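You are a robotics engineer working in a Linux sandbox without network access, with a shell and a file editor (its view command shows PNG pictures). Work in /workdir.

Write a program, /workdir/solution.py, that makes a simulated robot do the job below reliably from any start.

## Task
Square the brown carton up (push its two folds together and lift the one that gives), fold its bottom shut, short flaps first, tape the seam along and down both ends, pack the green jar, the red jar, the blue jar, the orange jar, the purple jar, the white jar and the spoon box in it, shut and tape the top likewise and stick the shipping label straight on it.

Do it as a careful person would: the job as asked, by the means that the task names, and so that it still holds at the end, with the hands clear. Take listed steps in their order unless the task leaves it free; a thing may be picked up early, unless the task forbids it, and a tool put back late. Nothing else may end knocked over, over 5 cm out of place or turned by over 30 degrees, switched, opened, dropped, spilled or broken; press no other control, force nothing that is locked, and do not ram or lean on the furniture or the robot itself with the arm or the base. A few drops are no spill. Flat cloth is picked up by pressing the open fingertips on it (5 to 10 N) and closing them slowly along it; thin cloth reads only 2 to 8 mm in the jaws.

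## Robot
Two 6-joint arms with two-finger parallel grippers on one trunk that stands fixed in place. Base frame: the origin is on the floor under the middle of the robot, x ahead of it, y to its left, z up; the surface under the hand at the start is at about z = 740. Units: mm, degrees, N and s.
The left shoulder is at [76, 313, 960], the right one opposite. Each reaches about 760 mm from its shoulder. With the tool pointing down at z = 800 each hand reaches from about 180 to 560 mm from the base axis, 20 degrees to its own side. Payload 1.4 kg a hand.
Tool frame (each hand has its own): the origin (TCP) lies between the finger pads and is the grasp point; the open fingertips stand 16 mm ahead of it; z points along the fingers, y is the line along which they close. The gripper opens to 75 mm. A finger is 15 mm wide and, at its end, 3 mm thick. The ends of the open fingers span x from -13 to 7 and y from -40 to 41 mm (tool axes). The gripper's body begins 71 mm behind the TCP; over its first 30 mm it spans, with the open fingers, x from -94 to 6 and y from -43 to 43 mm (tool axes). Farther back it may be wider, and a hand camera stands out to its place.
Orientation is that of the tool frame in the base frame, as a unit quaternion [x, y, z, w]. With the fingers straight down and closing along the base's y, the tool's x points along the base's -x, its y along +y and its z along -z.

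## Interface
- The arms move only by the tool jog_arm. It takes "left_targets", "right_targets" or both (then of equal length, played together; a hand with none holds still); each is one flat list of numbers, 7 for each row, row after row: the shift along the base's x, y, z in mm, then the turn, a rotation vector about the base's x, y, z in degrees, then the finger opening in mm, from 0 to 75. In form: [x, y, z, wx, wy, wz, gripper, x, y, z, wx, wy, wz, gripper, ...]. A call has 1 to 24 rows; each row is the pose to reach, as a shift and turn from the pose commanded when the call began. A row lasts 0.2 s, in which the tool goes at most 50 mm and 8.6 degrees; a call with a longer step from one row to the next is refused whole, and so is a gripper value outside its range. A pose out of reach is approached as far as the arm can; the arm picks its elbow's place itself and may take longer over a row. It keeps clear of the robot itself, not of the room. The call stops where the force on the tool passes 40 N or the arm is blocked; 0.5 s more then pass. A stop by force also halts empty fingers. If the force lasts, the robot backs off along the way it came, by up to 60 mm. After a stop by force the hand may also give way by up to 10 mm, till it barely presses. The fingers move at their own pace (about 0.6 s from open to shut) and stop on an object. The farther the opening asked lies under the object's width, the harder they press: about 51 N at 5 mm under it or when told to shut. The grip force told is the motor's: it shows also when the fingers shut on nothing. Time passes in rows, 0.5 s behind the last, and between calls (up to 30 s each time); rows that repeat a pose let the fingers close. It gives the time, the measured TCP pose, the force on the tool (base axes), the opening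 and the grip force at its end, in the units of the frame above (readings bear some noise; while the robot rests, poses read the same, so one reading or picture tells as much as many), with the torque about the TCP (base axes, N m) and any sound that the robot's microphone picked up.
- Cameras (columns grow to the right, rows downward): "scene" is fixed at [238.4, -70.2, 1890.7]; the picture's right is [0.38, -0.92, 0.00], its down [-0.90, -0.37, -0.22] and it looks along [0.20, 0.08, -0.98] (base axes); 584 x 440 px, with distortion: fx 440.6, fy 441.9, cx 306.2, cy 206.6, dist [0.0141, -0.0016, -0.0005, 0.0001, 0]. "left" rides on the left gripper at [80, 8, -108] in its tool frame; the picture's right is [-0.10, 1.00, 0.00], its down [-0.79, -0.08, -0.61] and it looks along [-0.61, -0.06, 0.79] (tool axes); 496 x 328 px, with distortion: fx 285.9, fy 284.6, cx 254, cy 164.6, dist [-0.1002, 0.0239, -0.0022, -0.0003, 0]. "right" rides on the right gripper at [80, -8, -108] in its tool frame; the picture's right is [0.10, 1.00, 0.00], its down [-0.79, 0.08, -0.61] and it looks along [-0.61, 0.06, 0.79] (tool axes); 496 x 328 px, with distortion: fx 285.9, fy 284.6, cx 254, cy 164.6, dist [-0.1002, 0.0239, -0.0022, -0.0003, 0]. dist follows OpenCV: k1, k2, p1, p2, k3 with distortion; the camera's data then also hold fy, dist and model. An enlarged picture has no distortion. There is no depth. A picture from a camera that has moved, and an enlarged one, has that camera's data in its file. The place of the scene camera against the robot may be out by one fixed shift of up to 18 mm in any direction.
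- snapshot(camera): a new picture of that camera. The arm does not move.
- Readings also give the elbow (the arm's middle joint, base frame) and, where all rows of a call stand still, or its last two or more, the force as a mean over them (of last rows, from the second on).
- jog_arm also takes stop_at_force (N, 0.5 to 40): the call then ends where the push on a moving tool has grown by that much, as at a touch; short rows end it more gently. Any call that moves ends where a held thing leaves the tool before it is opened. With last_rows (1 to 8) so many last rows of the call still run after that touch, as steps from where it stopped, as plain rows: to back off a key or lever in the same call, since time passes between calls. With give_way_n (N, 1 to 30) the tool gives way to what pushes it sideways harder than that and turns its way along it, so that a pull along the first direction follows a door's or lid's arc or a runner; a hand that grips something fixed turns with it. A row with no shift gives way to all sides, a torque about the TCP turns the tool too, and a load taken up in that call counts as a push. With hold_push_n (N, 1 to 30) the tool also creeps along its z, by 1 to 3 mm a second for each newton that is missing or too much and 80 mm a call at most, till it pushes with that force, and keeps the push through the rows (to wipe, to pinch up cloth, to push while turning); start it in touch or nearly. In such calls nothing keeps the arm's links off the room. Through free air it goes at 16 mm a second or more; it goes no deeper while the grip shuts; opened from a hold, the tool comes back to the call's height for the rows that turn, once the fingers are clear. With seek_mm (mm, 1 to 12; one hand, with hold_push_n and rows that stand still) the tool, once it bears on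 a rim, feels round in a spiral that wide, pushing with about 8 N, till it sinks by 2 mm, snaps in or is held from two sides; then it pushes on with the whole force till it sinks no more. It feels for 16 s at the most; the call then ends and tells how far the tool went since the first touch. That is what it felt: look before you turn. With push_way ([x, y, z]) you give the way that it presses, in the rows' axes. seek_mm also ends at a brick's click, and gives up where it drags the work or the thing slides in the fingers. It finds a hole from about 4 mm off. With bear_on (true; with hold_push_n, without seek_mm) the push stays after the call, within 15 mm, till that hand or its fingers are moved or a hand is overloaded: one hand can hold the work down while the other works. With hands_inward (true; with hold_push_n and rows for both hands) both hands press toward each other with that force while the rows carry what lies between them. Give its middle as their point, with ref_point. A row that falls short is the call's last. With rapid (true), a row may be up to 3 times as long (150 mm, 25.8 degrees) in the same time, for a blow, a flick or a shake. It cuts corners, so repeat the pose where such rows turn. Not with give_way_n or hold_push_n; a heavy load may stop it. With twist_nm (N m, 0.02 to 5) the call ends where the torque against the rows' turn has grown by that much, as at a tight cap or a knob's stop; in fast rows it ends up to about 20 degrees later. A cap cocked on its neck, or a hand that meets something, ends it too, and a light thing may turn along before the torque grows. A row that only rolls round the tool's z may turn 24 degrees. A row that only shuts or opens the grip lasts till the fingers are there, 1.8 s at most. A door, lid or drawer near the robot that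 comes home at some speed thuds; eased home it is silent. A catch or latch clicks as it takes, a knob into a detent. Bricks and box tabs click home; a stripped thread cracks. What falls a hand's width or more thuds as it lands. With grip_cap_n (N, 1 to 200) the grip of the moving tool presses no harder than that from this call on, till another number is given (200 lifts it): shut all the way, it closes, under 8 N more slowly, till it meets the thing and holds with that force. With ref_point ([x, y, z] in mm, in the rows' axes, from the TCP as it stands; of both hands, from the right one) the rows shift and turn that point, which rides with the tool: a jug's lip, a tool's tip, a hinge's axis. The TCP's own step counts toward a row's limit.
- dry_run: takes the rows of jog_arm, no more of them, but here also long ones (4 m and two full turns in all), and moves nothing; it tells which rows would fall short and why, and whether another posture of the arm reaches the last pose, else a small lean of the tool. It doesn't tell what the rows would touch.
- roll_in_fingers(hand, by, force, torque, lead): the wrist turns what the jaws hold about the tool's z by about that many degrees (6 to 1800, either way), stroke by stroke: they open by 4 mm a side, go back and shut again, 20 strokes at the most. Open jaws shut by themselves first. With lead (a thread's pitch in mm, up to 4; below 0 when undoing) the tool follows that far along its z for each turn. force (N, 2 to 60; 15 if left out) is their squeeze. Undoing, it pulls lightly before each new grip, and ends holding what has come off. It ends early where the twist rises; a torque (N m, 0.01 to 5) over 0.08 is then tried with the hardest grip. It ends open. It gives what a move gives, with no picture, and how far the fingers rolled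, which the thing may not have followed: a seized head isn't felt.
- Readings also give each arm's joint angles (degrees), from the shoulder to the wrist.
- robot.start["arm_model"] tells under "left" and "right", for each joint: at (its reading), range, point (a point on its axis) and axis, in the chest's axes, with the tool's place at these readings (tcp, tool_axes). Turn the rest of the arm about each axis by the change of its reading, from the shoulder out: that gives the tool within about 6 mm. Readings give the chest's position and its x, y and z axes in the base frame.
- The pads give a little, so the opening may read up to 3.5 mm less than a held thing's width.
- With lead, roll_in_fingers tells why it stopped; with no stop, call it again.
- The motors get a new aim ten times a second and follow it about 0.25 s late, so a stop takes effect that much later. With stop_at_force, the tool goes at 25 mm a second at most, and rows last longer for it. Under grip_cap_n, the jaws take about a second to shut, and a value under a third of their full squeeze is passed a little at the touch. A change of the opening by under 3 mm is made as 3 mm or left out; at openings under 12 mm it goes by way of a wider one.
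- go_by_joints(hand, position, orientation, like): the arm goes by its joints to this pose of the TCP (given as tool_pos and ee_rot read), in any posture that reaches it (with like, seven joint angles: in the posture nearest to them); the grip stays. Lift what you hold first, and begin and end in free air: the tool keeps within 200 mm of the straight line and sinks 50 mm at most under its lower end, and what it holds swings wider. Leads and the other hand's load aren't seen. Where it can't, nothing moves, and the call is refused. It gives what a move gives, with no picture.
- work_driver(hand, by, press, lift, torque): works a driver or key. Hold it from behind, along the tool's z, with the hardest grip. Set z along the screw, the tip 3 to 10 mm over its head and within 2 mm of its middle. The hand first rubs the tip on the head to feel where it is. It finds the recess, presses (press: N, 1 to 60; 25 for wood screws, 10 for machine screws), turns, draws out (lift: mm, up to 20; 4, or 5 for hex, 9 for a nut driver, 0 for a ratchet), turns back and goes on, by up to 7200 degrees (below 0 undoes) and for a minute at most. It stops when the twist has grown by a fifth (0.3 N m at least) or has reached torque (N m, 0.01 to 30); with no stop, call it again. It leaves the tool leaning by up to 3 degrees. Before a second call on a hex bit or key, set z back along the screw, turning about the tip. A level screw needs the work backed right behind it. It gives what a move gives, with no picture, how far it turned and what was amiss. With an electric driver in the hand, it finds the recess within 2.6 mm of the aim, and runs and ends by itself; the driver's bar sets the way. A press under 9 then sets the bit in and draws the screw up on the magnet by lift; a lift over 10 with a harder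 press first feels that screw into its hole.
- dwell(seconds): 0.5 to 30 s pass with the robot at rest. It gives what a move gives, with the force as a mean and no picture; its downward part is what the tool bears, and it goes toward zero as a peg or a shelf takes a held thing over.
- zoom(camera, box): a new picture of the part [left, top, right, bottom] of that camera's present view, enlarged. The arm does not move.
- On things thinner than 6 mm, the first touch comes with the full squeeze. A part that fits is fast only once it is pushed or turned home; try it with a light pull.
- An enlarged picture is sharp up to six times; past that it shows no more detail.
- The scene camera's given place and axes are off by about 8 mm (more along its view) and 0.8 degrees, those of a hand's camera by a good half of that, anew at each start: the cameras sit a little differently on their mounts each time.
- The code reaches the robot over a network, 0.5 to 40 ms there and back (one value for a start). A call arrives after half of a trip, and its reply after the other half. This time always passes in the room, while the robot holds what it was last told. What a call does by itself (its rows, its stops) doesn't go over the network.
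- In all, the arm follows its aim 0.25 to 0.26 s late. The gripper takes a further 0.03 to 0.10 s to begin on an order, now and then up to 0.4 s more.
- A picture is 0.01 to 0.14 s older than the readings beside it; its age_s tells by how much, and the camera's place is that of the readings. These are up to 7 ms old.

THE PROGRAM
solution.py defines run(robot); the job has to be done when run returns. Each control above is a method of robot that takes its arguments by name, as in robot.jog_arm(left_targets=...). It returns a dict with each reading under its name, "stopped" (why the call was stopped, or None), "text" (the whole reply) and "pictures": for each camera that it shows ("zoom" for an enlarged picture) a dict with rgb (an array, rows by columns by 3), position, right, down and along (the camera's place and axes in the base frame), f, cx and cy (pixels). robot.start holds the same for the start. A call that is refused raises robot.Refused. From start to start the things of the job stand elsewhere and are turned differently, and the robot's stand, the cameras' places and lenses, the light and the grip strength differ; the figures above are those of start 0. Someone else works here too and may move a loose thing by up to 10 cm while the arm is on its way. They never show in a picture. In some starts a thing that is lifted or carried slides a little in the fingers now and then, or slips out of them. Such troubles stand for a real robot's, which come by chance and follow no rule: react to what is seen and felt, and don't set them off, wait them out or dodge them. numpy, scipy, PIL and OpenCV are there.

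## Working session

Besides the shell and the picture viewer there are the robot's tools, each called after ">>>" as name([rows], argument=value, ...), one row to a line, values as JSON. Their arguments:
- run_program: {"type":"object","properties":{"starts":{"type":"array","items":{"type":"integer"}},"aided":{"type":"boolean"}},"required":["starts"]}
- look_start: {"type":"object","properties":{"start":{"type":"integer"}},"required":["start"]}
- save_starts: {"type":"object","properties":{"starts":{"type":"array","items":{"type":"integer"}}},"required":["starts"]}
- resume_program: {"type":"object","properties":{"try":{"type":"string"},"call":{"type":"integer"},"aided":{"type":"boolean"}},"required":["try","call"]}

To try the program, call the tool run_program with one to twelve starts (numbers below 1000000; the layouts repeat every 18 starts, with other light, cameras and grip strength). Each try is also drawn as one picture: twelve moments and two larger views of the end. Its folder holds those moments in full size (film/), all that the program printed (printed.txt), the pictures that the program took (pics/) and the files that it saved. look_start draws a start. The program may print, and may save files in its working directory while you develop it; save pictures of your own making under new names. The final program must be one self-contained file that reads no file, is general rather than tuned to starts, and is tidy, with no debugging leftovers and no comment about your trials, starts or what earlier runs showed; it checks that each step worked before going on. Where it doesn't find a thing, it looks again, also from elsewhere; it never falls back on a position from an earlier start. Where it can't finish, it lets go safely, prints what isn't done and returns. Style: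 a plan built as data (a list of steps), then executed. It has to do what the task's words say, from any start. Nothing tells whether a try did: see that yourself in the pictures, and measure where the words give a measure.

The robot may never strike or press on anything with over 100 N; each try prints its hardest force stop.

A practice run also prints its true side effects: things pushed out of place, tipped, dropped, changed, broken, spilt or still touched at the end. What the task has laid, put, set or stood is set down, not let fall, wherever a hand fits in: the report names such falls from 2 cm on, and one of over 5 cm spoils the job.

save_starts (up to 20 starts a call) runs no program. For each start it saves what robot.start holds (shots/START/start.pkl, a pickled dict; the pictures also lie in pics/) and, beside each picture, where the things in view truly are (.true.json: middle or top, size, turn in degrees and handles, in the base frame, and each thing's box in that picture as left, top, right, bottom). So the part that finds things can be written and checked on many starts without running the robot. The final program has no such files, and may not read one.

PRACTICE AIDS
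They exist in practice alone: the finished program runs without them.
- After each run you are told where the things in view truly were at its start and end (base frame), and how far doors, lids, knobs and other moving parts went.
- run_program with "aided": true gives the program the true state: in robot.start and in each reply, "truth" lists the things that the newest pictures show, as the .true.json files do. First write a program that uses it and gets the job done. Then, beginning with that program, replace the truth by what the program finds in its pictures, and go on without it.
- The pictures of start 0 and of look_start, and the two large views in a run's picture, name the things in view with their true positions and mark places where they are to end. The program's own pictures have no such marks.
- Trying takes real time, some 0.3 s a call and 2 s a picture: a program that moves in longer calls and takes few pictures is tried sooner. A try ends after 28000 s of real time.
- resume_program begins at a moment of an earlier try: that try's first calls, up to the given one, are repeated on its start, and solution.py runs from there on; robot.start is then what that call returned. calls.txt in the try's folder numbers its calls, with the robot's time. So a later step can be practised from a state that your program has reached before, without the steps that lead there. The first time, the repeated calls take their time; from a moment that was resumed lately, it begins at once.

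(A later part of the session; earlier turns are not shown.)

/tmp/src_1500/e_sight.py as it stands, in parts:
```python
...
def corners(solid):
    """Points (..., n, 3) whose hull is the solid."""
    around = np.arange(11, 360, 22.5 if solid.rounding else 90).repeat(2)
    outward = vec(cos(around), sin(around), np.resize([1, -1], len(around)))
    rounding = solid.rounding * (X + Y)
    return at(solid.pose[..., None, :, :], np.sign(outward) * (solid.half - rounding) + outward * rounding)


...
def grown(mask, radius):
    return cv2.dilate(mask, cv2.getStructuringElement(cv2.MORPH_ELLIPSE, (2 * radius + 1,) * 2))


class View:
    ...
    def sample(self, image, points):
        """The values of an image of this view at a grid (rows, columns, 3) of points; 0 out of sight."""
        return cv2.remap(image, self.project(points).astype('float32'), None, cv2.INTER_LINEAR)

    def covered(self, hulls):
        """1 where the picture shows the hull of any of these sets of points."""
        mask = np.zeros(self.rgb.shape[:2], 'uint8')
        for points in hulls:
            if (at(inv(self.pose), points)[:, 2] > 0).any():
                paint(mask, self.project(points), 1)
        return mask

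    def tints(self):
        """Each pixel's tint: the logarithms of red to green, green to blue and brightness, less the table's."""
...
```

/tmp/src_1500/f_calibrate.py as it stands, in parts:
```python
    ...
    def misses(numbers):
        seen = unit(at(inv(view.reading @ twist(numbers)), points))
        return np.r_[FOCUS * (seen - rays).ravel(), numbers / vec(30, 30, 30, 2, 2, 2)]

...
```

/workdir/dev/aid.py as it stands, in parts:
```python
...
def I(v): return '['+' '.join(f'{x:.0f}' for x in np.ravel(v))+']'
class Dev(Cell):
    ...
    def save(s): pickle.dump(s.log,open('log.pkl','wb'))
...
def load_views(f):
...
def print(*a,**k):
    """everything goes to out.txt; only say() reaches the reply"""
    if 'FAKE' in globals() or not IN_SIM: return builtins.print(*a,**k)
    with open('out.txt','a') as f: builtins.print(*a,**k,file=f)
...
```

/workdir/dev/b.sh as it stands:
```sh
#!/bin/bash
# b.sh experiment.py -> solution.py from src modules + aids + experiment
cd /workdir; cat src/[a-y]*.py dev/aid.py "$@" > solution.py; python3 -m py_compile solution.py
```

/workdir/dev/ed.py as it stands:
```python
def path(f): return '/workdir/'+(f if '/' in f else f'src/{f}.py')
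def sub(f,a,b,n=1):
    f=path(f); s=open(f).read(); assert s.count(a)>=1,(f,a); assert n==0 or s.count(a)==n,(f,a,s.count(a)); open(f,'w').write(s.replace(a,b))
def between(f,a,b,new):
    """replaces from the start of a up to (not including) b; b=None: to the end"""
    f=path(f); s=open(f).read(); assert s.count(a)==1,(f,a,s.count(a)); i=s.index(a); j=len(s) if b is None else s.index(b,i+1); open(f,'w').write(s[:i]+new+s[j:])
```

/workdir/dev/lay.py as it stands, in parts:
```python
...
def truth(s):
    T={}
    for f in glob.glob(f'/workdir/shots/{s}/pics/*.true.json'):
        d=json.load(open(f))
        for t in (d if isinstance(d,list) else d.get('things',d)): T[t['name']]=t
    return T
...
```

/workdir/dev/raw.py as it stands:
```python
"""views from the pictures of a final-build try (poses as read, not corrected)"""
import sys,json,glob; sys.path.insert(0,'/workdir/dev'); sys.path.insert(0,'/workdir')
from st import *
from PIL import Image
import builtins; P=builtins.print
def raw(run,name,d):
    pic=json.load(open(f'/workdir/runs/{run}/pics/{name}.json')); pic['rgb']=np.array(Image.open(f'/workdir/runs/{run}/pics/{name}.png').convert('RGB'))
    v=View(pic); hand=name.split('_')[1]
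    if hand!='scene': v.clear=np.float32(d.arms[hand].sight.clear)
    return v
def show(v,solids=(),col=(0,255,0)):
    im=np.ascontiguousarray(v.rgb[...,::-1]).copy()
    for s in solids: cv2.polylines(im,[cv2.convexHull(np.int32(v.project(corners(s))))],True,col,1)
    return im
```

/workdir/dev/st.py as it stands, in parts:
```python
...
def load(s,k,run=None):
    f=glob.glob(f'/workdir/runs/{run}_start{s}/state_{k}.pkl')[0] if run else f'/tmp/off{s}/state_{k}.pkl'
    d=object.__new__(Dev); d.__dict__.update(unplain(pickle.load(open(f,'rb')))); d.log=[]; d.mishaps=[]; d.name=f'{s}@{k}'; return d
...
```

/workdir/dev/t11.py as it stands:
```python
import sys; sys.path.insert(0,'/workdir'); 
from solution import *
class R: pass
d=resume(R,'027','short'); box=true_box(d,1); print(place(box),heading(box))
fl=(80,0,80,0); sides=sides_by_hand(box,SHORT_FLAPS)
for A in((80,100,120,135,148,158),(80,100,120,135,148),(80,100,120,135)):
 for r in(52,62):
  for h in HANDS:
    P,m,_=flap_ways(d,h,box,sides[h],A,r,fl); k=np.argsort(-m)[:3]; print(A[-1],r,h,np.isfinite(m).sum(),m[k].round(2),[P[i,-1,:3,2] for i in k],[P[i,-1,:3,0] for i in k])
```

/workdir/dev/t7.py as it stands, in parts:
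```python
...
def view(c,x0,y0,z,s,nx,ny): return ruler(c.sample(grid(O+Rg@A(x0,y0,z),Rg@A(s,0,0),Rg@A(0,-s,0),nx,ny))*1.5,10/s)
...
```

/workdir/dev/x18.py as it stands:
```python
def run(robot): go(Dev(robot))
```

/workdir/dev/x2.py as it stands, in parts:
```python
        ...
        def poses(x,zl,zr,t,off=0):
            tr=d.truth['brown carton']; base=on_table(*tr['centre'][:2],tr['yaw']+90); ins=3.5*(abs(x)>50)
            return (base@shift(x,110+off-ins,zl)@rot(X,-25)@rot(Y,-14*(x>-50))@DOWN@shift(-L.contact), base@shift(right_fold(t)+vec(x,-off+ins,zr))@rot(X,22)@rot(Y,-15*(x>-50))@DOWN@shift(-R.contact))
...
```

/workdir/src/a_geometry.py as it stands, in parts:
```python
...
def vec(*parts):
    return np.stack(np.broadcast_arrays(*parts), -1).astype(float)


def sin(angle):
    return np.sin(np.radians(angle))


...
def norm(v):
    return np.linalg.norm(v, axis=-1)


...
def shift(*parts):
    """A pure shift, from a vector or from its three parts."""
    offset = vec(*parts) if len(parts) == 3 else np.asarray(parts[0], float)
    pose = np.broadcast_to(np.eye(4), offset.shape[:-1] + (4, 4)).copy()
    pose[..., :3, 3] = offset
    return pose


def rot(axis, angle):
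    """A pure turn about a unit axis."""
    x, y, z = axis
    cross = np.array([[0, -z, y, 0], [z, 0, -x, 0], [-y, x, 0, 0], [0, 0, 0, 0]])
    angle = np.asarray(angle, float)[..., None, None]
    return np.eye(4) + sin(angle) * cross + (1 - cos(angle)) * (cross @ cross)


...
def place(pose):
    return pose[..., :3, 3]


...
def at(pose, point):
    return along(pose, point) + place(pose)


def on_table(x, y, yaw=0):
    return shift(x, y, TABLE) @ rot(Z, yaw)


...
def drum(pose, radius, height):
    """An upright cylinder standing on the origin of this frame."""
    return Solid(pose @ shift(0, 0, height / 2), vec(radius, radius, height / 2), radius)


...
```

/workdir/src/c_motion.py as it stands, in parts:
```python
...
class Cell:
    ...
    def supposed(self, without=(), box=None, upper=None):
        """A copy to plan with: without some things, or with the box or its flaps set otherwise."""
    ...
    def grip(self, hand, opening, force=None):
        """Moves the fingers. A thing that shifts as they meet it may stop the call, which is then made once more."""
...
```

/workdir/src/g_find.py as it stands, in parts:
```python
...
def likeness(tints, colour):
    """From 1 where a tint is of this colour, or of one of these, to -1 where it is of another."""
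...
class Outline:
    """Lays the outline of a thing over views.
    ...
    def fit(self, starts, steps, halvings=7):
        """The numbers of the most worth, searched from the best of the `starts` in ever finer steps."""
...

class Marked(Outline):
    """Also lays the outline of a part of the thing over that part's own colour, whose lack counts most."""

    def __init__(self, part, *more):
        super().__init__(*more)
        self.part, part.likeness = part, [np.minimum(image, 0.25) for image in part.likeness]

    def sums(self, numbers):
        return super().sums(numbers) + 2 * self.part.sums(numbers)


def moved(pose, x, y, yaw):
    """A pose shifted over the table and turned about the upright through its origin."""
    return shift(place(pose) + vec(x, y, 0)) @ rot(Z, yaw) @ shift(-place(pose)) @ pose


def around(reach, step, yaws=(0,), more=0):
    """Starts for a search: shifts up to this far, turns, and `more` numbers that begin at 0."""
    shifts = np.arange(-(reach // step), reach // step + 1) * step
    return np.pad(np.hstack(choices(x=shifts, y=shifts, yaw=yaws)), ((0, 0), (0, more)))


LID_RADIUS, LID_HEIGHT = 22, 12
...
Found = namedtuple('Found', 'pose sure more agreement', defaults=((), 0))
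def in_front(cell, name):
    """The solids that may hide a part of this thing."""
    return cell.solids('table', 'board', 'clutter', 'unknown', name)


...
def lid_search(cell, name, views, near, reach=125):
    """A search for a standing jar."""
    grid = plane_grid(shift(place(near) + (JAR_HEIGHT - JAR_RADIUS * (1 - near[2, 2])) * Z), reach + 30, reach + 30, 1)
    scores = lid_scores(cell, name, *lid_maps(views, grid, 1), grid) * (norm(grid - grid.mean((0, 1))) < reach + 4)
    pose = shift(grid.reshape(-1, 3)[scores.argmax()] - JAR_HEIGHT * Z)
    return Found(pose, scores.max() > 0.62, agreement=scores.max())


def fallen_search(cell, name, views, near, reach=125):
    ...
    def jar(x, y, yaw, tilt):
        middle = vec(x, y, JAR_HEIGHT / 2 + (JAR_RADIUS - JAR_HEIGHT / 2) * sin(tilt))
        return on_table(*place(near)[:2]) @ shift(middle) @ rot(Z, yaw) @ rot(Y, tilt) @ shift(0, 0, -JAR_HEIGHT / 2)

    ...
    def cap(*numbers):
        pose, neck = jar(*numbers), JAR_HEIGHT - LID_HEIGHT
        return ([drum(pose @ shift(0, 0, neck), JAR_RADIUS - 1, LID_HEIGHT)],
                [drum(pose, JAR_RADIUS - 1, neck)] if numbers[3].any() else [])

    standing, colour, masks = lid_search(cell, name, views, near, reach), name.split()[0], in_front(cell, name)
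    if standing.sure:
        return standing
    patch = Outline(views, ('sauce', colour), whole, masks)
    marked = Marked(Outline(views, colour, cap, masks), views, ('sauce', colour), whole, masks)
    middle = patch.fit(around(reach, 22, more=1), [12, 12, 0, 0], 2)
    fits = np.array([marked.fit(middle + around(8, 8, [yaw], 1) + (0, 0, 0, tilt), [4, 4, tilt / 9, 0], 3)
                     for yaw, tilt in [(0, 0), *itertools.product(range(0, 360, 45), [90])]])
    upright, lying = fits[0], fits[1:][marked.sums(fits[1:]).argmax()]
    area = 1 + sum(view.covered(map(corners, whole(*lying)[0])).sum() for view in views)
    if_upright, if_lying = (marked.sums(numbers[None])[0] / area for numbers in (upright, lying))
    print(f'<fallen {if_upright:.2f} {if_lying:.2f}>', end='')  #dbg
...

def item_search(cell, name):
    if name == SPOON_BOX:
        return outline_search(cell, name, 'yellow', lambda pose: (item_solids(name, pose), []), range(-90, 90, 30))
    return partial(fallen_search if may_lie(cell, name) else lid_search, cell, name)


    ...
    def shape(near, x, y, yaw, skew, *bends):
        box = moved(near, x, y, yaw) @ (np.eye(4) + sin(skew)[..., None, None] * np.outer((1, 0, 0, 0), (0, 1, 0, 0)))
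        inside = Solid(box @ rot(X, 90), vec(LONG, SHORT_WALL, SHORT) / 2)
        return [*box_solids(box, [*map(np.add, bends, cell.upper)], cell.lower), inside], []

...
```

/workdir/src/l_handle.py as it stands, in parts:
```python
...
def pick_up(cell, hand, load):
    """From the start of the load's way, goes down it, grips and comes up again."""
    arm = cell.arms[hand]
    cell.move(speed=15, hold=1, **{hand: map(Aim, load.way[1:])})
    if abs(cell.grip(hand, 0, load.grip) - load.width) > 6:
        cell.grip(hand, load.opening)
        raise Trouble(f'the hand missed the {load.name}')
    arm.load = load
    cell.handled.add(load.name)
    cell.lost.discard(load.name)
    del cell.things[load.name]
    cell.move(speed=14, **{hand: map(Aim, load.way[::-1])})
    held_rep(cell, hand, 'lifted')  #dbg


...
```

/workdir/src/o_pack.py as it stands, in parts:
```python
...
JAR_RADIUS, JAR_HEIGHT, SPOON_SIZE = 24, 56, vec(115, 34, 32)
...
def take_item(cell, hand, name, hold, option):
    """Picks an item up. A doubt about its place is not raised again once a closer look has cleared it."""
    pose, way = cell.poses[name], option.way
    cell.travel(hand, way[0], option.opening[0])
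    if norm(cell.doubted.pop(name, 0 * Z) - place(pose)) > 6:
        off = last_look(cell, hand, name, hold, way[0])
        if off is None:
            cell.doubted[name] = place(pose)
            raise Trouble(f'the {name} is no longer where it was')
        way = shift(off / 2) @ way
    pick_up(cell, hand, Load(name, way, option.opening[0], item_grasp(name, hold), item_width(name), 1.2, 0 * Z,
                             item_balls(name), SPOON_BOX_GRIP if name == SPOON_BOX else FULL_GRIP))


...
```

View /workdir/pics/m.png

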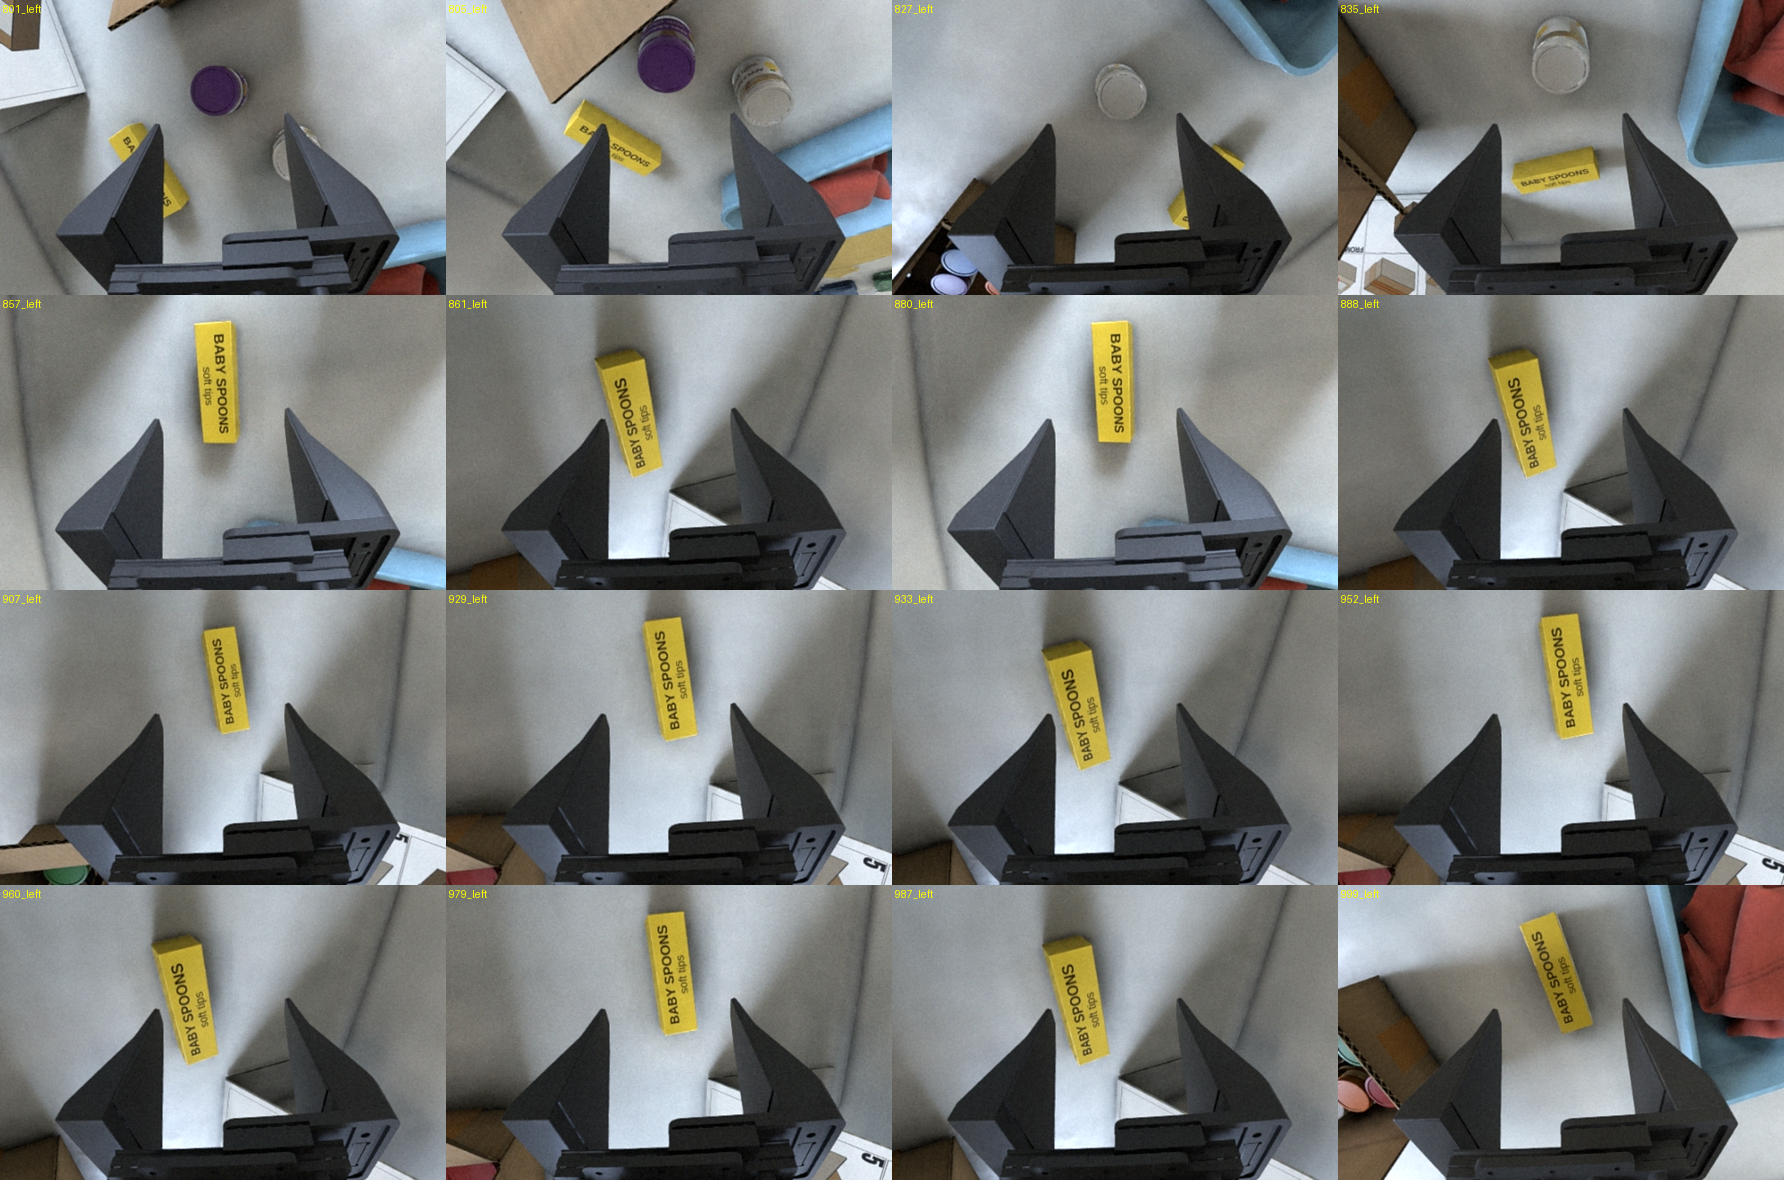

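```bash
cd /workdir; cat /tmp/t10.py /tmp/t11.py; sed -n 1,88p src/g_find.py; grep -n "doubted" src/*.py; cat dev/ed.py; grep -n "def likeness" -B22 -A14 src/e_sight.py
```

```text
import sys,glob,pickle; sys.path.insert(0,'/workdir/dev')
from raw import *
d=load('106',9,'070'); cases=[]
def cellfor(things,name):
    c=d.supposed(); c.things=dict(things); c.table=np.array([[150,-600],[900,700]]); return c
for run in ('062_start15','064_start51'):
    for v in load_views(f'runs/{run}/views.pkl'):
        if not hasattr(v,'hand'): continue
        for k,t in v.truth.items():
            if k.endswith('jar') and t.get('tilt',0)>45 and t['centre'][2]<770:
                c=np.array(t['centre'],float); px=v.project(c)
                if v.sample(v.clear,c[None,None])[0,0]>0.9 and norm(place(v.pose)-c)<400: cases.append((f'{run[:3]}:{v.n}',k,v,c,cellfor(v.cell['things'],k),t))
for n in list(d.things):
    if n not in('table','robot'): del d.things[n]
d.set_box(on_table(442,-118,90)@shift(0,0,49),(-45,0,-45,0)); d.set_thing('white jar',on_table(506,267))
d0=d.supposed(box=on_table(440,25,90)@shift(0,0,49))
for n in (701,704,708,711,747,750,754,757,761,764,768,771,845,848,852,855,859,862): cases.append((f'075:{n}','blue jar',raw('075_start142',f'{n}_left',d),vec(478,176,764),cellfor((d0 if n<720 else d).things,0),{}))
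pickle.dump([(a,k,plain(v.__dict__),c,plain(cl.things),t) for a,k,v,c,cl,t in cases],open('/tmp/cases.pkl','wb'))
for a,k,v,c,cl,t in cases: P(a,k,I(c),t.get('yaw'),t.get('tilt'),end=' | ')
import sys,glob,pickle; sys.path.insert(0,'/workdir/dev')
from raw import *
d=load('106',9,'070'); ims=[]; C=[]; msg=[]; S.print=lambda *a,**k:msg.append(a[0])
for a,k,o,c,th,t in pickle.load(open('/tmp/cases.pkl','rb')):
    v=object.__new__(View); v.__dict__.update(unplain(o)); cl=d.supposed(); cl.things=unplain(th); cl.table=np.array([[150,-600],[900,700]]); C.append((a,k,v,c,cl))
step=int(sys.argv[1]) if len(sys.argv)>1 else 1
for i,(a,k,v,c,cl) in enumerate(C):
    if i%step: continue
    vs=[v]+([C[i+1][2]] if step==2 and i+1<len(C) and norm(C[i+1][3]-c)<8 else [])
    f=fallen_search(cl,k,vs,on_table(c[0]+20,c[1]-15))
    im=show(v,[drum(f.pose,24,56)]); im=show(v,[drum(f.pose,24,56)]); cv2.polylines(im,[cv2.convexHull(np.int32(v.project(corners(drum(f.pose@shift(0,0,44),24,12)))))],True,(0,0,255),1)
    im=cv2.resize(cv2.getRectSubPix(im,(120,120),tuple(map(float,v.project(c)))),(170,170)); im=np.uint8(np.clip(im*1.5,0,255))
    cv2.putText(im,f'{a} {msg[-1][8:-1] if msg else ""}',(2,12),0,0.38,(255,255,255)); cv2.putText(im,f'{"SURE" if f.sure else "-"} e{norm((at(f.pose,28*Z)-c)[:2]):.0f} y{atan2(f.pose[1,2],f.pose[0,2]):.0f}',(2,164),0,0.42,(255,255,255)); ims.append(im); msg.clear()
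draw(ims,9)


# ---------------------------------------------------------------------------------------------
# Finding things: their outlines are laid over the patches of their colour
# ---------------------------------------------------------------------------------------------

TINTS = {'card': (0.18, 0.25), 'card in glare': (0.18, 0.25), 'slate': (-0.08, -0.11, -0.23), 'sauce': (0.15, 0.38),
         'yellow': (0.14, 0.86, -0.08), 'green': (-0.55, 0.53, -0.18), 'red': (1.0, 0.05, -0.2),
         'blue': (-0.47, -0.48, -0.165), 'orange': (0.57, 0.7, -0.135), 'purple': (0.36, -0.63, -0.15)}


def likeness(tints, colour):
    """From 1 where a tint is of this colour, or of one of these, to -1 where it is of another."""
    if isinstance(colour, tuple):
        return np.max([likeness(tints, one) for one in colour], 0)
    if colour == 'white':
        return np.clip(np.minimum(2 - norm(tints[..., :2]) / 0.07, 2 + tints[..., 2] / 0.04), -1, 1)
    wanted, least = np.float32(TINTS[colour]), 0.68 if colour == 'card' else 0.5
    tints = tints[..., :len(wanted)]
    strength = tints @ wanted / (wanted @ wanted)
    aside = norm(tints - strength[..., None] * wanted) / norm(wanted)
    return np.clip(4 * np.min([strength - least, 2.3 - strength, 0.5 * strength + 0.1 - aside], 0), -1, 1)


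class Outline:
    """Lays the outline of a thing over views.

    Its shape maps numbers to solids, and to others that hide them; `firmness` holds each number toward 0.
    """

    def __init__(self, views, colour, shape, masks, firmness=0):
        self.views, self.shape, self.firmness = views, shape, firmness
        self.likeness = [likeness(view.tints(), colour) * view.clear * (1 - grown(view.covered(map(corners, masks)), 3))
                         for view in views]

    def sums(self, numbers):
        """For each row of numbers, the sum of the likeness within the outline."""
        solids, hiding = self.shape(*np.transpose(numbers))
        hulls = [np.broadcast_to(points, (len(numbers), *points.shape[-2:])) for points in map(corners, solids + hiding)]
        totals = np.zeros(len(numbers))
        for view, image in zip(self.views, self.likeness):
            canvas = np.zeros(image.shape, 'uint8')
            for row, parts in enumerate(zip(*map(view.project, hulls))):
                for number, pixels in enumerate(parts):
                    paint(canvas, pixels, int(number < len(solids)))
                left, top, width, height = cv2.boundingRect(canvas)
                window = np.s_[top:top + height, left:left + width]
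                totals[row] += np.einsum('ij,ij', image[window], canvas[window])
                canvas[window] = 0
        return totals

    def worth(self, numbers):
        return self.sums(numbers) - np.minimum(self.firmness * numbers ** 2, 150).sum(-1)

    def fit(self, starts, steps, halvings=7):
        """The numbers of the most worth, searched from the best of the `starts` in ever finer steps."""
        numbers, steps = starts[self.worth(starts).argmax()], np.diag(steps)[np.flatnonzero(steps)]
        for scale in 0.5 ** np.arange(halvings):
            for _ in range(10):
                here, *around = self.worth(numbers + scale * np.vstack([0 * numbers, steps, -steps]))
                more, less = np.split(np.array(around), 2)
                if max(around) <= here:
                    break
                moves = np.where(more > less, 1, -1) * (np.maximum(more, less) > here)
                moves = np.array([moves, moves * (np.maximum(more, less) == max(around))])
                tries = numbers + scale * moves @ steps
                numbers = tries[self.worth(tries).argmax()]
        return numbers

    def agreement(self, numbers):
        """The share of the outline along which the colour does end."""
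        steps = []
        for view, likeness in zip(self.views, self.likeness):
            shown, hiding = (view.covered(map(corners, solids)) for solids in self.shape(*numbers))
            inside, seen = shown & ~hiding, np.float32(likeness != 0)
            (near, near_weight), (far, far_weight) = (
                [cv2.blur(image * side, (11, 11))[grown(inside, 1) > inside] for image in (likeness, seen)]
                for side in (inside, 1 - inside))
            both = np.minimum(near_weight, far_weight) > 0.3
            steps += list(near[both] / near_weight[both] - far[both] / far_weight[both])
        return (np.array(steps) > 0.45).sum() / (len(steps) + 10)


class Wireframe(Outline):
    """Also lays the rims of a thing's thin panels over the edges in the views."""

    SPAN = np.linspace(-0.88, 0.88, 8)
    RIMS = np.array([vec(SPAN, 0, 1), vec(1, 0, SPAN), vec(-1, 0, SPAN), vec(SPAN, 0, -1)])
src/c_motion.py:106:        self.scene_error, self.views, self.doubted, self.mishaps = np.eye(4), [], {}, []
src/o_pack.py:151:    if norm(cell.doubted.pop(name, 0 * Z) - place(pose)) > 6:
src/o_pack.py:154:            cell.doubted[name] = place(pose)
def path(f): return '/workdir/'+(f if '/' in f else f'src/{f}.py')
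def sub(f,a,b,n=1):
    f=path(f); s=open(f).read(); assert s.count(a)>=1,(f,a); assert n==0 or s.count(a)==n,(f,a,s.count(a)); open(f,'w').write(s.replace(a,b))
def between(f,a,b,new):
    """replaces from the start of a up to (not including) b; b=None: to the end"""
    f=path(f); s=open(f).read(); assert s.count(a)==1,(f,a,s.count(a)); i=s.index(a); j=len(s) if b is None else s.index(b,i+1); open(f,'w').write(s[:i]+new+s[j:])
```

```bash
cd /workdir; cat > /tmp/e.py <<'E'
import sys; sys.path.insert(0,'/workdir/dev')
from ed import *
between('g_find','class Marked(Outline):','def moved(','''class Marked(Outline):
    """Also lays the outline of a part of the thing over the patches of that part's own colour."""

    def __init__(self, part, *more):
        super().__init__(*more)
        self.part = part

    def sums(self, numbers):
        return super().sums(numbers) + 1.5 * self.part.sums(numbers)


''')
sub('g_find','''    def agreement(self, numbers):''','''    def share(self, numbers):
        """The mean likeness within the outline."""
        solids, hiding = self.shape(*numbers)
        area = sum((view.covered(map(corners, solids)) > view.covered(map(corners, hiding))).sum() for view in self.views)
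        return self.sums(numbers[None])[0] / (area + 1)

    def agreement(self, numbers):''')
between('g_find',"    patch = Outline(views, ('sauce', colour), whole, masks)",'def item_search','''    patch, cover = Outline(views, ('sauce', colour), whole, masks), Outline(views, colour, cap, masks)
    marked = Marked(cover, views, ('sauce', colour), whole, masks)
    middle = marked.fit(around(reach, 22, range(0, 360, 90), 1) + (0, 0, 0, 90), [12, 12, 0, 0], 2) * (1, 1, 0, 0)
    fits = np.array([marked.fit(middle + around(16, 8, [yaw], 1) + (0, 0, 0, tilt), [4, 4, tilt / 9, 0], 3)
                     for yaw, tilt in [(0, 0), *itertools.product(range(0, 360, 45), [90])]])
    upright, lying = fits[0], fits[1:][marked.sums(fits[1:]).argmax()]
    if_upright, if_lying = (marked.share(numbers) for numbers in (upright, lying))
    print(f'<fallen {if_upright:.2f} {if_lying:.2f} b{patch.share(lying):.2f} c{cover.share(lying):.2f} s{standing.agreement:.2f}>', end='')  #dbg
    if if_lying > 1.1 * if_upright:
        return Found(jar(*lying), if_lying > 0.52, agreement=if_lying)
    return standing if standing.agreement > if_upright else Found(jar(*upright), False, agreement=if_upright)


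''')
E
python3 /tmp/e.py; dev/b.sh dev/x18.py; sed -i 's/cv2.putText(im,f.{a} {msg\[-1\]\[8:-1\] if msg else ""}.,(2,12),0,0.38,(255,255,255));/m=msg[-1][8:-1] if msg else ""; cv2.putText(im,f"{a} {m[:10]}",(2,12),0,0.38,(255,255,255)); cv2.putText(im,m[10:],(2,24),0,0.38,(255,255,255));/' /tmp/t11.py; time python3 /tmp/t11.py
```

```text
real	0m11.052s
user	0m10.865s
sys	0m0.333s
```

View /workdir/pics/m.png

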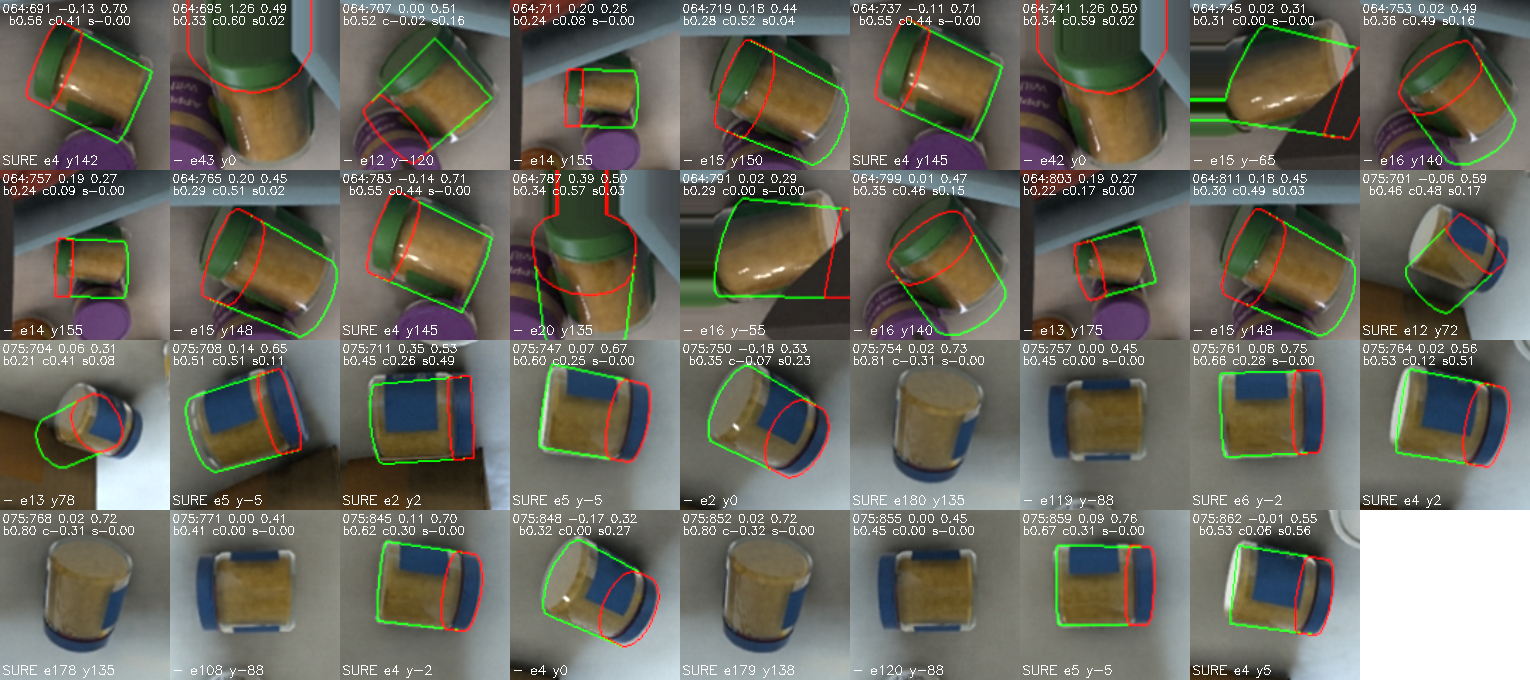

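```bash
cd /workdir; cat > /tmp/e.py <<'E'
import sys; sys.path.insert(0,'/workdir/dev')
from ed import *
sub('g_find','''    def __init__(self, views, colour, shape, masks, firmness=0):
        self.views, self.shape, self.firmness = views, shape, firmness
        self.likeness = [likeness(view.tints(), colour) * view.clear * (1 - grown(view.covered(map(corners, masks)), 3))
                         for view in views]
''','''    def __init__(self, views, colour, shape, masks, firmness=0, least=-1):
        self.views, self.shape, self.firmness = views, shape, firmness
        self.likeness = [likeness(view.tints(), colour).clip(least) * view.clear
                         * (1 - grown(view.covered(map(corners, masks)), 3)) for view in views]
''')
between('g_find',"    patch, cover = Outline(views, ('sauce', colour), whole, masks)","    upright, lying = fits",'''    middle = Outline(views, colour, whole, masks, least=0).fit(around(reach, 22, more=1), [12, 12, 0, 0], 1)
    marked = Marked(Outline(views, colour, cap, masks), views, ('sauce', colour), whole, masks)
    fits = np.array([marked.fit(middle + around(30, 10, [yaw], 1) + (0, 0, 0, tilt), [4, 4, tilt / 9, 0], 3)
                     for yaw, tilt in [(0, 0), *itertools.product(range(0, 360, 45), [90])]])
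''')
sub('g_find',' b{patch.share(lying):.2f} c{cover.share(lying):.2f}',' c{marked.part.share(lying):.2f}')
E
python3 /tmp/e.py; dev/b.sh dev/x18.py; python3 /tmp/t11.py; cp pics/m.png pics/m0.png; time python3 /tmp/t11.py 2; python3 - <<'E'
from PIL import Image
a,b=Image.open('/workdir/pics/m0.png'),Image.open('/workdir/pics/m.png')
W=Image.new('RGB',(a.width,a.height+b.height+10));W.paste(a,(0,0));W.paste(b,(0,a.height+10));W.save('/workdir/pics/m.png')
E
```

```text
real	0m8.631s
user	0m8.492s
sys	0m0.320s
```

View /workdir/pics/m.png

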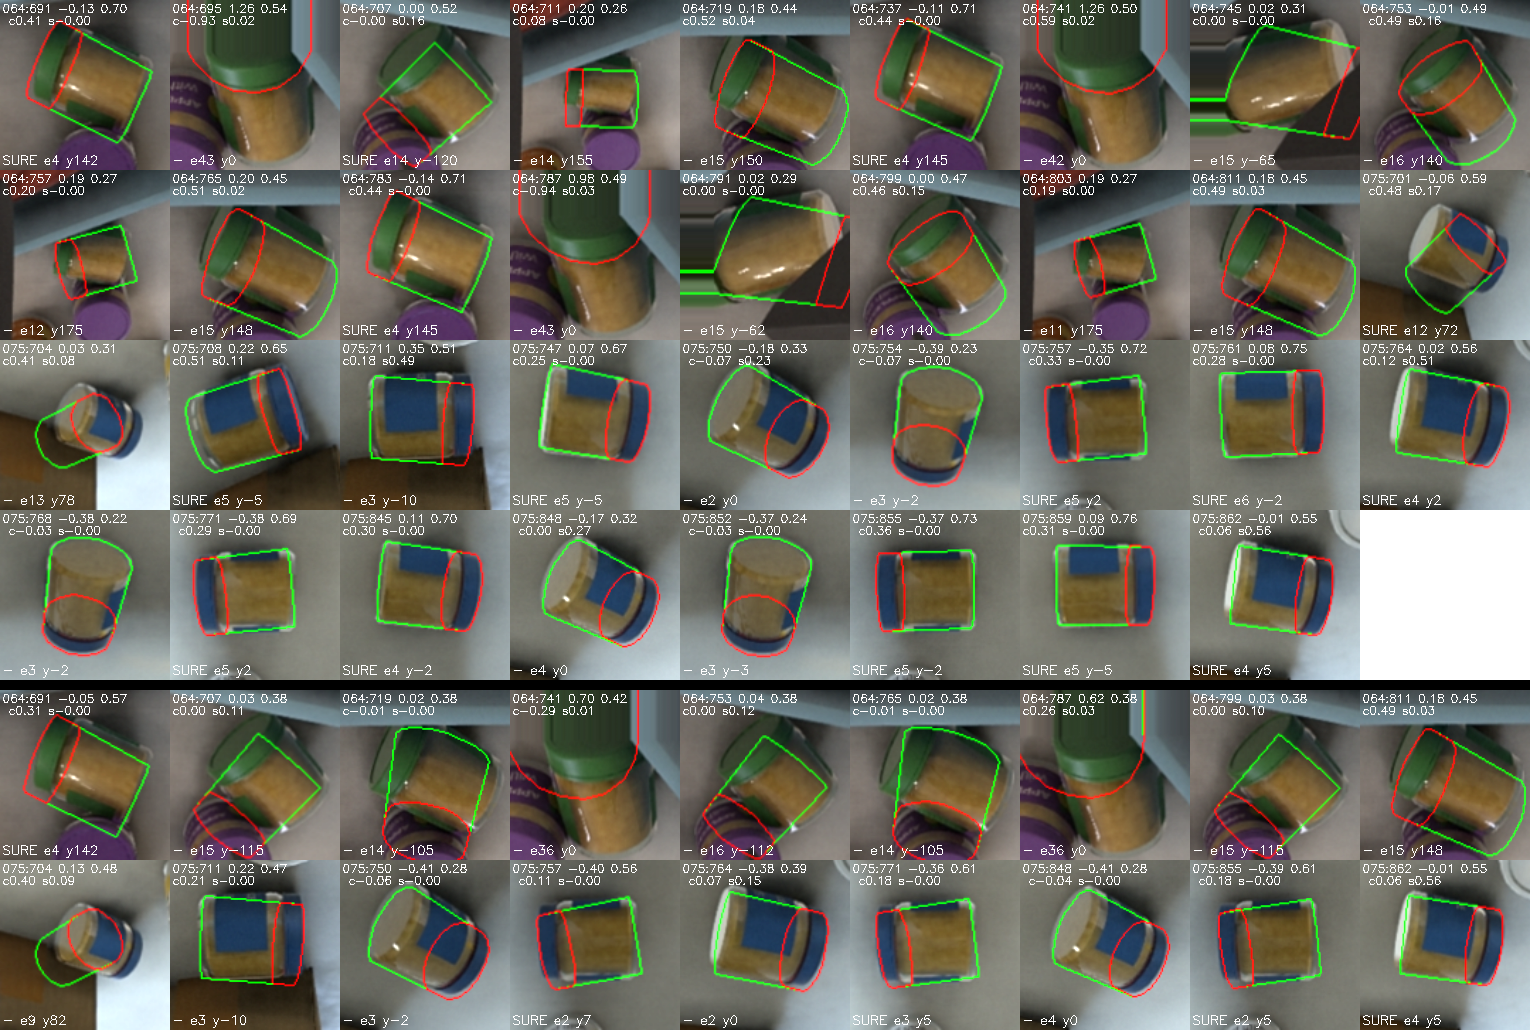

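```bash
cd /workdir; cat > /tmp/e.py <<'E'
import sys; sys.path.insert(0,'/workdir/dev')
from ed import *
between('g_find','def fallen_search(','def item_search','''def side_search(cell, name, view, near, reach):
    """A search for a jar that lies on its side; it must look more like that than like one that stands."""
    def jar(x, y, yaw, tilt):
        middle = vec(x, y, JAR_HEIGHT / 2 + (JAR_RADIUS - JAR_HEIGHT / 2) * sin(tilt))
        return on_table(*place(near)[:2]) @ shift(middle) @ rot(Z, yaw) @ rot(Y, tilt) @ shift(0, 0, -JAR_HEIGHT / 2)

    def whole(*numbers):
        return [drum(jar(*numbers), JAR_RADIUS - 1, JAR_HEIGHT)], []

    def cap(*numbers):
        pose, neck = jar(*numbers), JAR_HEIGHT - LID_HEIGHT
        return ([drum(pose @ shift(0, 0, neck), JAR_RADIUS - 1, LID_HEIGHT)],
                [drum(pose, JAR_RADIUS - 1, neck)] if numbers[3].any() else [])

    colour, masks = name.split()[0], in_front(cell, name)
    middle = Outline([view], colour, whole, masks, least=0).fit(around(reach, 22, more=1), [12, 12, 0, 0], 1)
    marked = Marked(Outline([view], colour, cap, masks), [view], ('sauce', colour), whole, masks)
    upright, *lying = (marked.fit(middle + around(30, 10, [yaw], 1) + (0, 0, 0, tilt), [4, 4, tilt / 9, 0], 3)
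                       for yaw, tilt in [(0, 0), *itertools.product(range(0, 360, 45), [90])])
    lying = lying[marked.sums(np.array(lying)).argmax()]
    if_upright, if_lying = marked.share(upright), marked.share(lying)
    print(f'<fallen {if_upright:.2f} {if_lying:.2f} c{marked.part.share(lying):.2f}>', end='')  #dbg
    if if_lying < 1.1 * if_upright:
        return Found(jar(*upright), False, agreement=min(if_upright, 0.5))
    return Found(jar(*lying), if_lying > 0.62 and marked.part.share(lying) > 0.1, agreement=if_lying)


def fallen_search(cell, name, views, near, reach=125):
    """A search for a jar that has slipped out of a hand, and may lie on its side."""
    standing = lid_search(cell, name, views, near, reach)
    if standing.sure:
        return standing
    return max([standing, *(side_search(cell, name, view, near, reach) for view in views)],
               key=lambda found: found.sure + found.agreement)


''')
E
python3 /tmp/e.py; dev/b.sh dev/x18.py; python3 /tmp/t11.py 2; cat > /tmp/t12.py <<'E'
import sys,glob,pickle; sys.path.insert(0,'/workdir/dev')
from raw import *
d=load('106',9,'070'); msg=[]; S.print=lambda *a,**k:msg.append(a[0]); n=0; bad=[]; ims=[]
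rng=np.random.default_rng(int(sys.argv[2]))
for v in load_views(f'runs/{sys.argv[1]}/views.pkl'):
    if not hasattr(v,'hand') or v.hand=='scene': continue
    for k,t in v.truth.items():
        if k.endswith('jar') and t.get('tilt',0)<10 and t['centre'][2]<772 and k in v.cell['things']:
            c=np.array(t['centre'],float)
            if v.sample(v.clear,c[None,None])[0,0]>0.9 and norm(place(v.pose)-c)<350 and rng.random()<0.5:
                cl=d.supposed(); cl.things=dict(v.cell['things']); cl.table=np.array([[150,-600],[900,700]])
                f=side_search(cl,k,v,on_table(c[0]+20,c[1]-15),125); n+=1
                if f.sure: P(v.n,k,msg[-1],'lid sure',lid_search(cl,k,[v],on_table(c[0]+20,c[1]-15)).sure, I(at(f.pose,28*Z)-c))
P(sys.argv[1],n)
E
ls runs/*/views.pkl | tail -12
```

```text
runs/069_start88/views.pkl
runs/070_start101/views.pkl
runs/070_start104/views.pkl
runs/070_start105/views.pkl
runs/070_start106/views.pkl
runs/070_start78/views.pkl
runs/070_start85/views.pkl
runs/070_start90/views.pkl
runs/070_start91/views.pkl
runs/070_start93/views.pkl
runs/070_start99/views.pkl
runs/073_start71/views.pkl
```

View /workdir/pics/m.png

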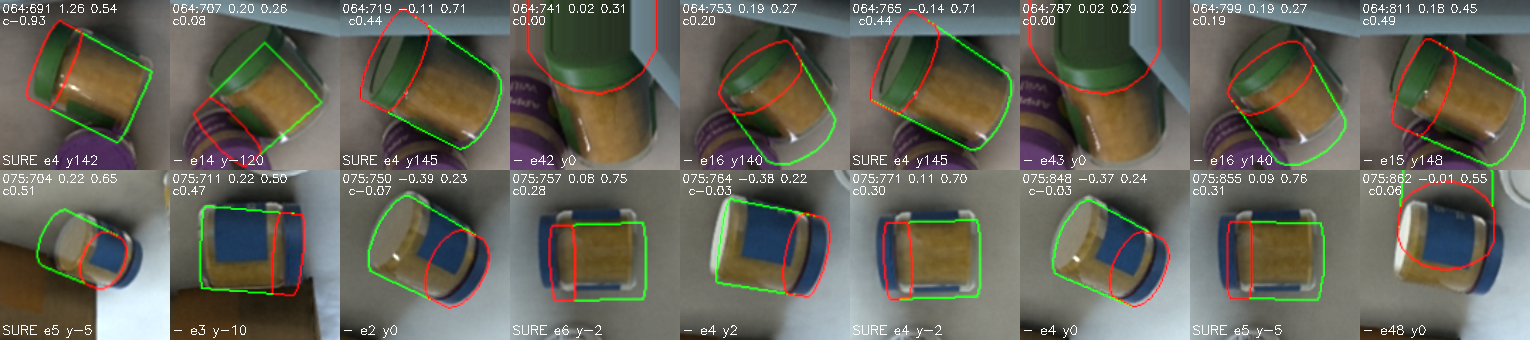

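```bash
cd /workdir; nproc; for r in 070_start101 070_start104 070_start78 070_start85 070_start90 070_start93; do (OMP_NUM_THREADS=1 timeout 400 python3 /tmp/t12.py $r 1 > /tmp/o_$r.txt 2>&1 &) ; done; sleep 100; tail -n 20 /tmp/o_070*.txt
```

```text
2
==> /tmp/o_070_start101.txt <==
070_start101 15

==> /tmp/o_070_start104.txt <==
070_start104 14

==> /tmp/o_070_start78.txt <==
070_start78 0

==> /tmp/o_070_start85.txt <==
070_start85 54

==> /tmp/o_070_start90.txt <==
579 orange jar <fallen 1.44 1.69 c0.80> lid sure False [-6 -9 -4]
603 red jar <fallen 0.91 1.96 c0.81> lid sure False [-29 10 -4]
070_start90 21

==> /tmp/o_070_start93.txt <==
070_start93 25
```

```bash
cd /workdir; cat > /tmp/e.py <<'E'
import sys; sys.path.insert(0,'/workdir/dev')
from ed import *
sub('g_find','''    if if_lying < 1.1 * if_upright:
        return Found(jar(*upright), False, agreement=min(if_upright, 0.5))
    return Found(jar(*lying), if_lying > 0.62 and marked.part.share(lying) > 0.1, agreement=if_lying)
''','''    if if_lying < 1.1 * if_upright:
        return Found(jar(*upright), False, agreement=min(if_upright, 0.5))
    in_sight = view.sample(view.clear, corners(*whole(*lying)[0])[None]).mean() > 0.9
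    return Found(jar(*lying), in_sight and if_lying > 0.62 and marked.part.share(lying) > 0.1, agreement=min(if_lying, 0.8))
''')
sub('c_motion',"self.scene_error, self.views, self.doubted, self.mishaps = np.eye(4), [], {}, []","self.scene_error, self.views, self.doubted, self.mishaps, self.misses = np.eye(4), [], {}, [], []")
sub('l_handle',"""        cell.grip(hand, load.opening)
        raise""","""        cell.grip(hand, load.opening)
        cell.misses.append(cell.poses[load.name])
        raise""")
sub('o_pack','''    """Picks an item up. A doubt about its place is not raised again once a closer look has cleared it."""
    pose, way = cell.poses[name], option.way
''','''    """Picks an item up, reaching deeper where the fingers have shut without touching it.

    A doubt about its place is not raised again once a closer look has cleared it.
    """
    pose = cell.poses[name]
    way = shift(0, 0, -4 * min(2, sum(norm(place(pose - missed)) < 7 for missed in cell.misses))) @ option.way
''')
E
python3 /tmp/e.py; dev/b.sh dev/x18.py; grep -n "pick_up(" src/*.py; python3 /tmp/t11.py;  (OMP_NUM_THREADS=1 python3 /tmp/t12.py 070_start90 1 &  OMP_NUM_THREADS=1 python3 /tmp/t12.py 070_start90 2; wait)
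```

```text
src/l_handle.py:11:def pick_up(cell, hand, load):
src/n_tape.py:78:    pick_up(cell, 'right', Load(GUN, gun_lifts(gun @ grasp), 50, grasp, HANDLE_WIDTH, 4.6, vec(120, 12, 0), GUN_BALLS))
src/o_pack.py:161:    pick_up(cell, hand, Load(name, way, option.opening[0], item_grasp(name, hold), item_width(name), 1.2, 0 * Z,
070_start90 21
070_start90 21
```

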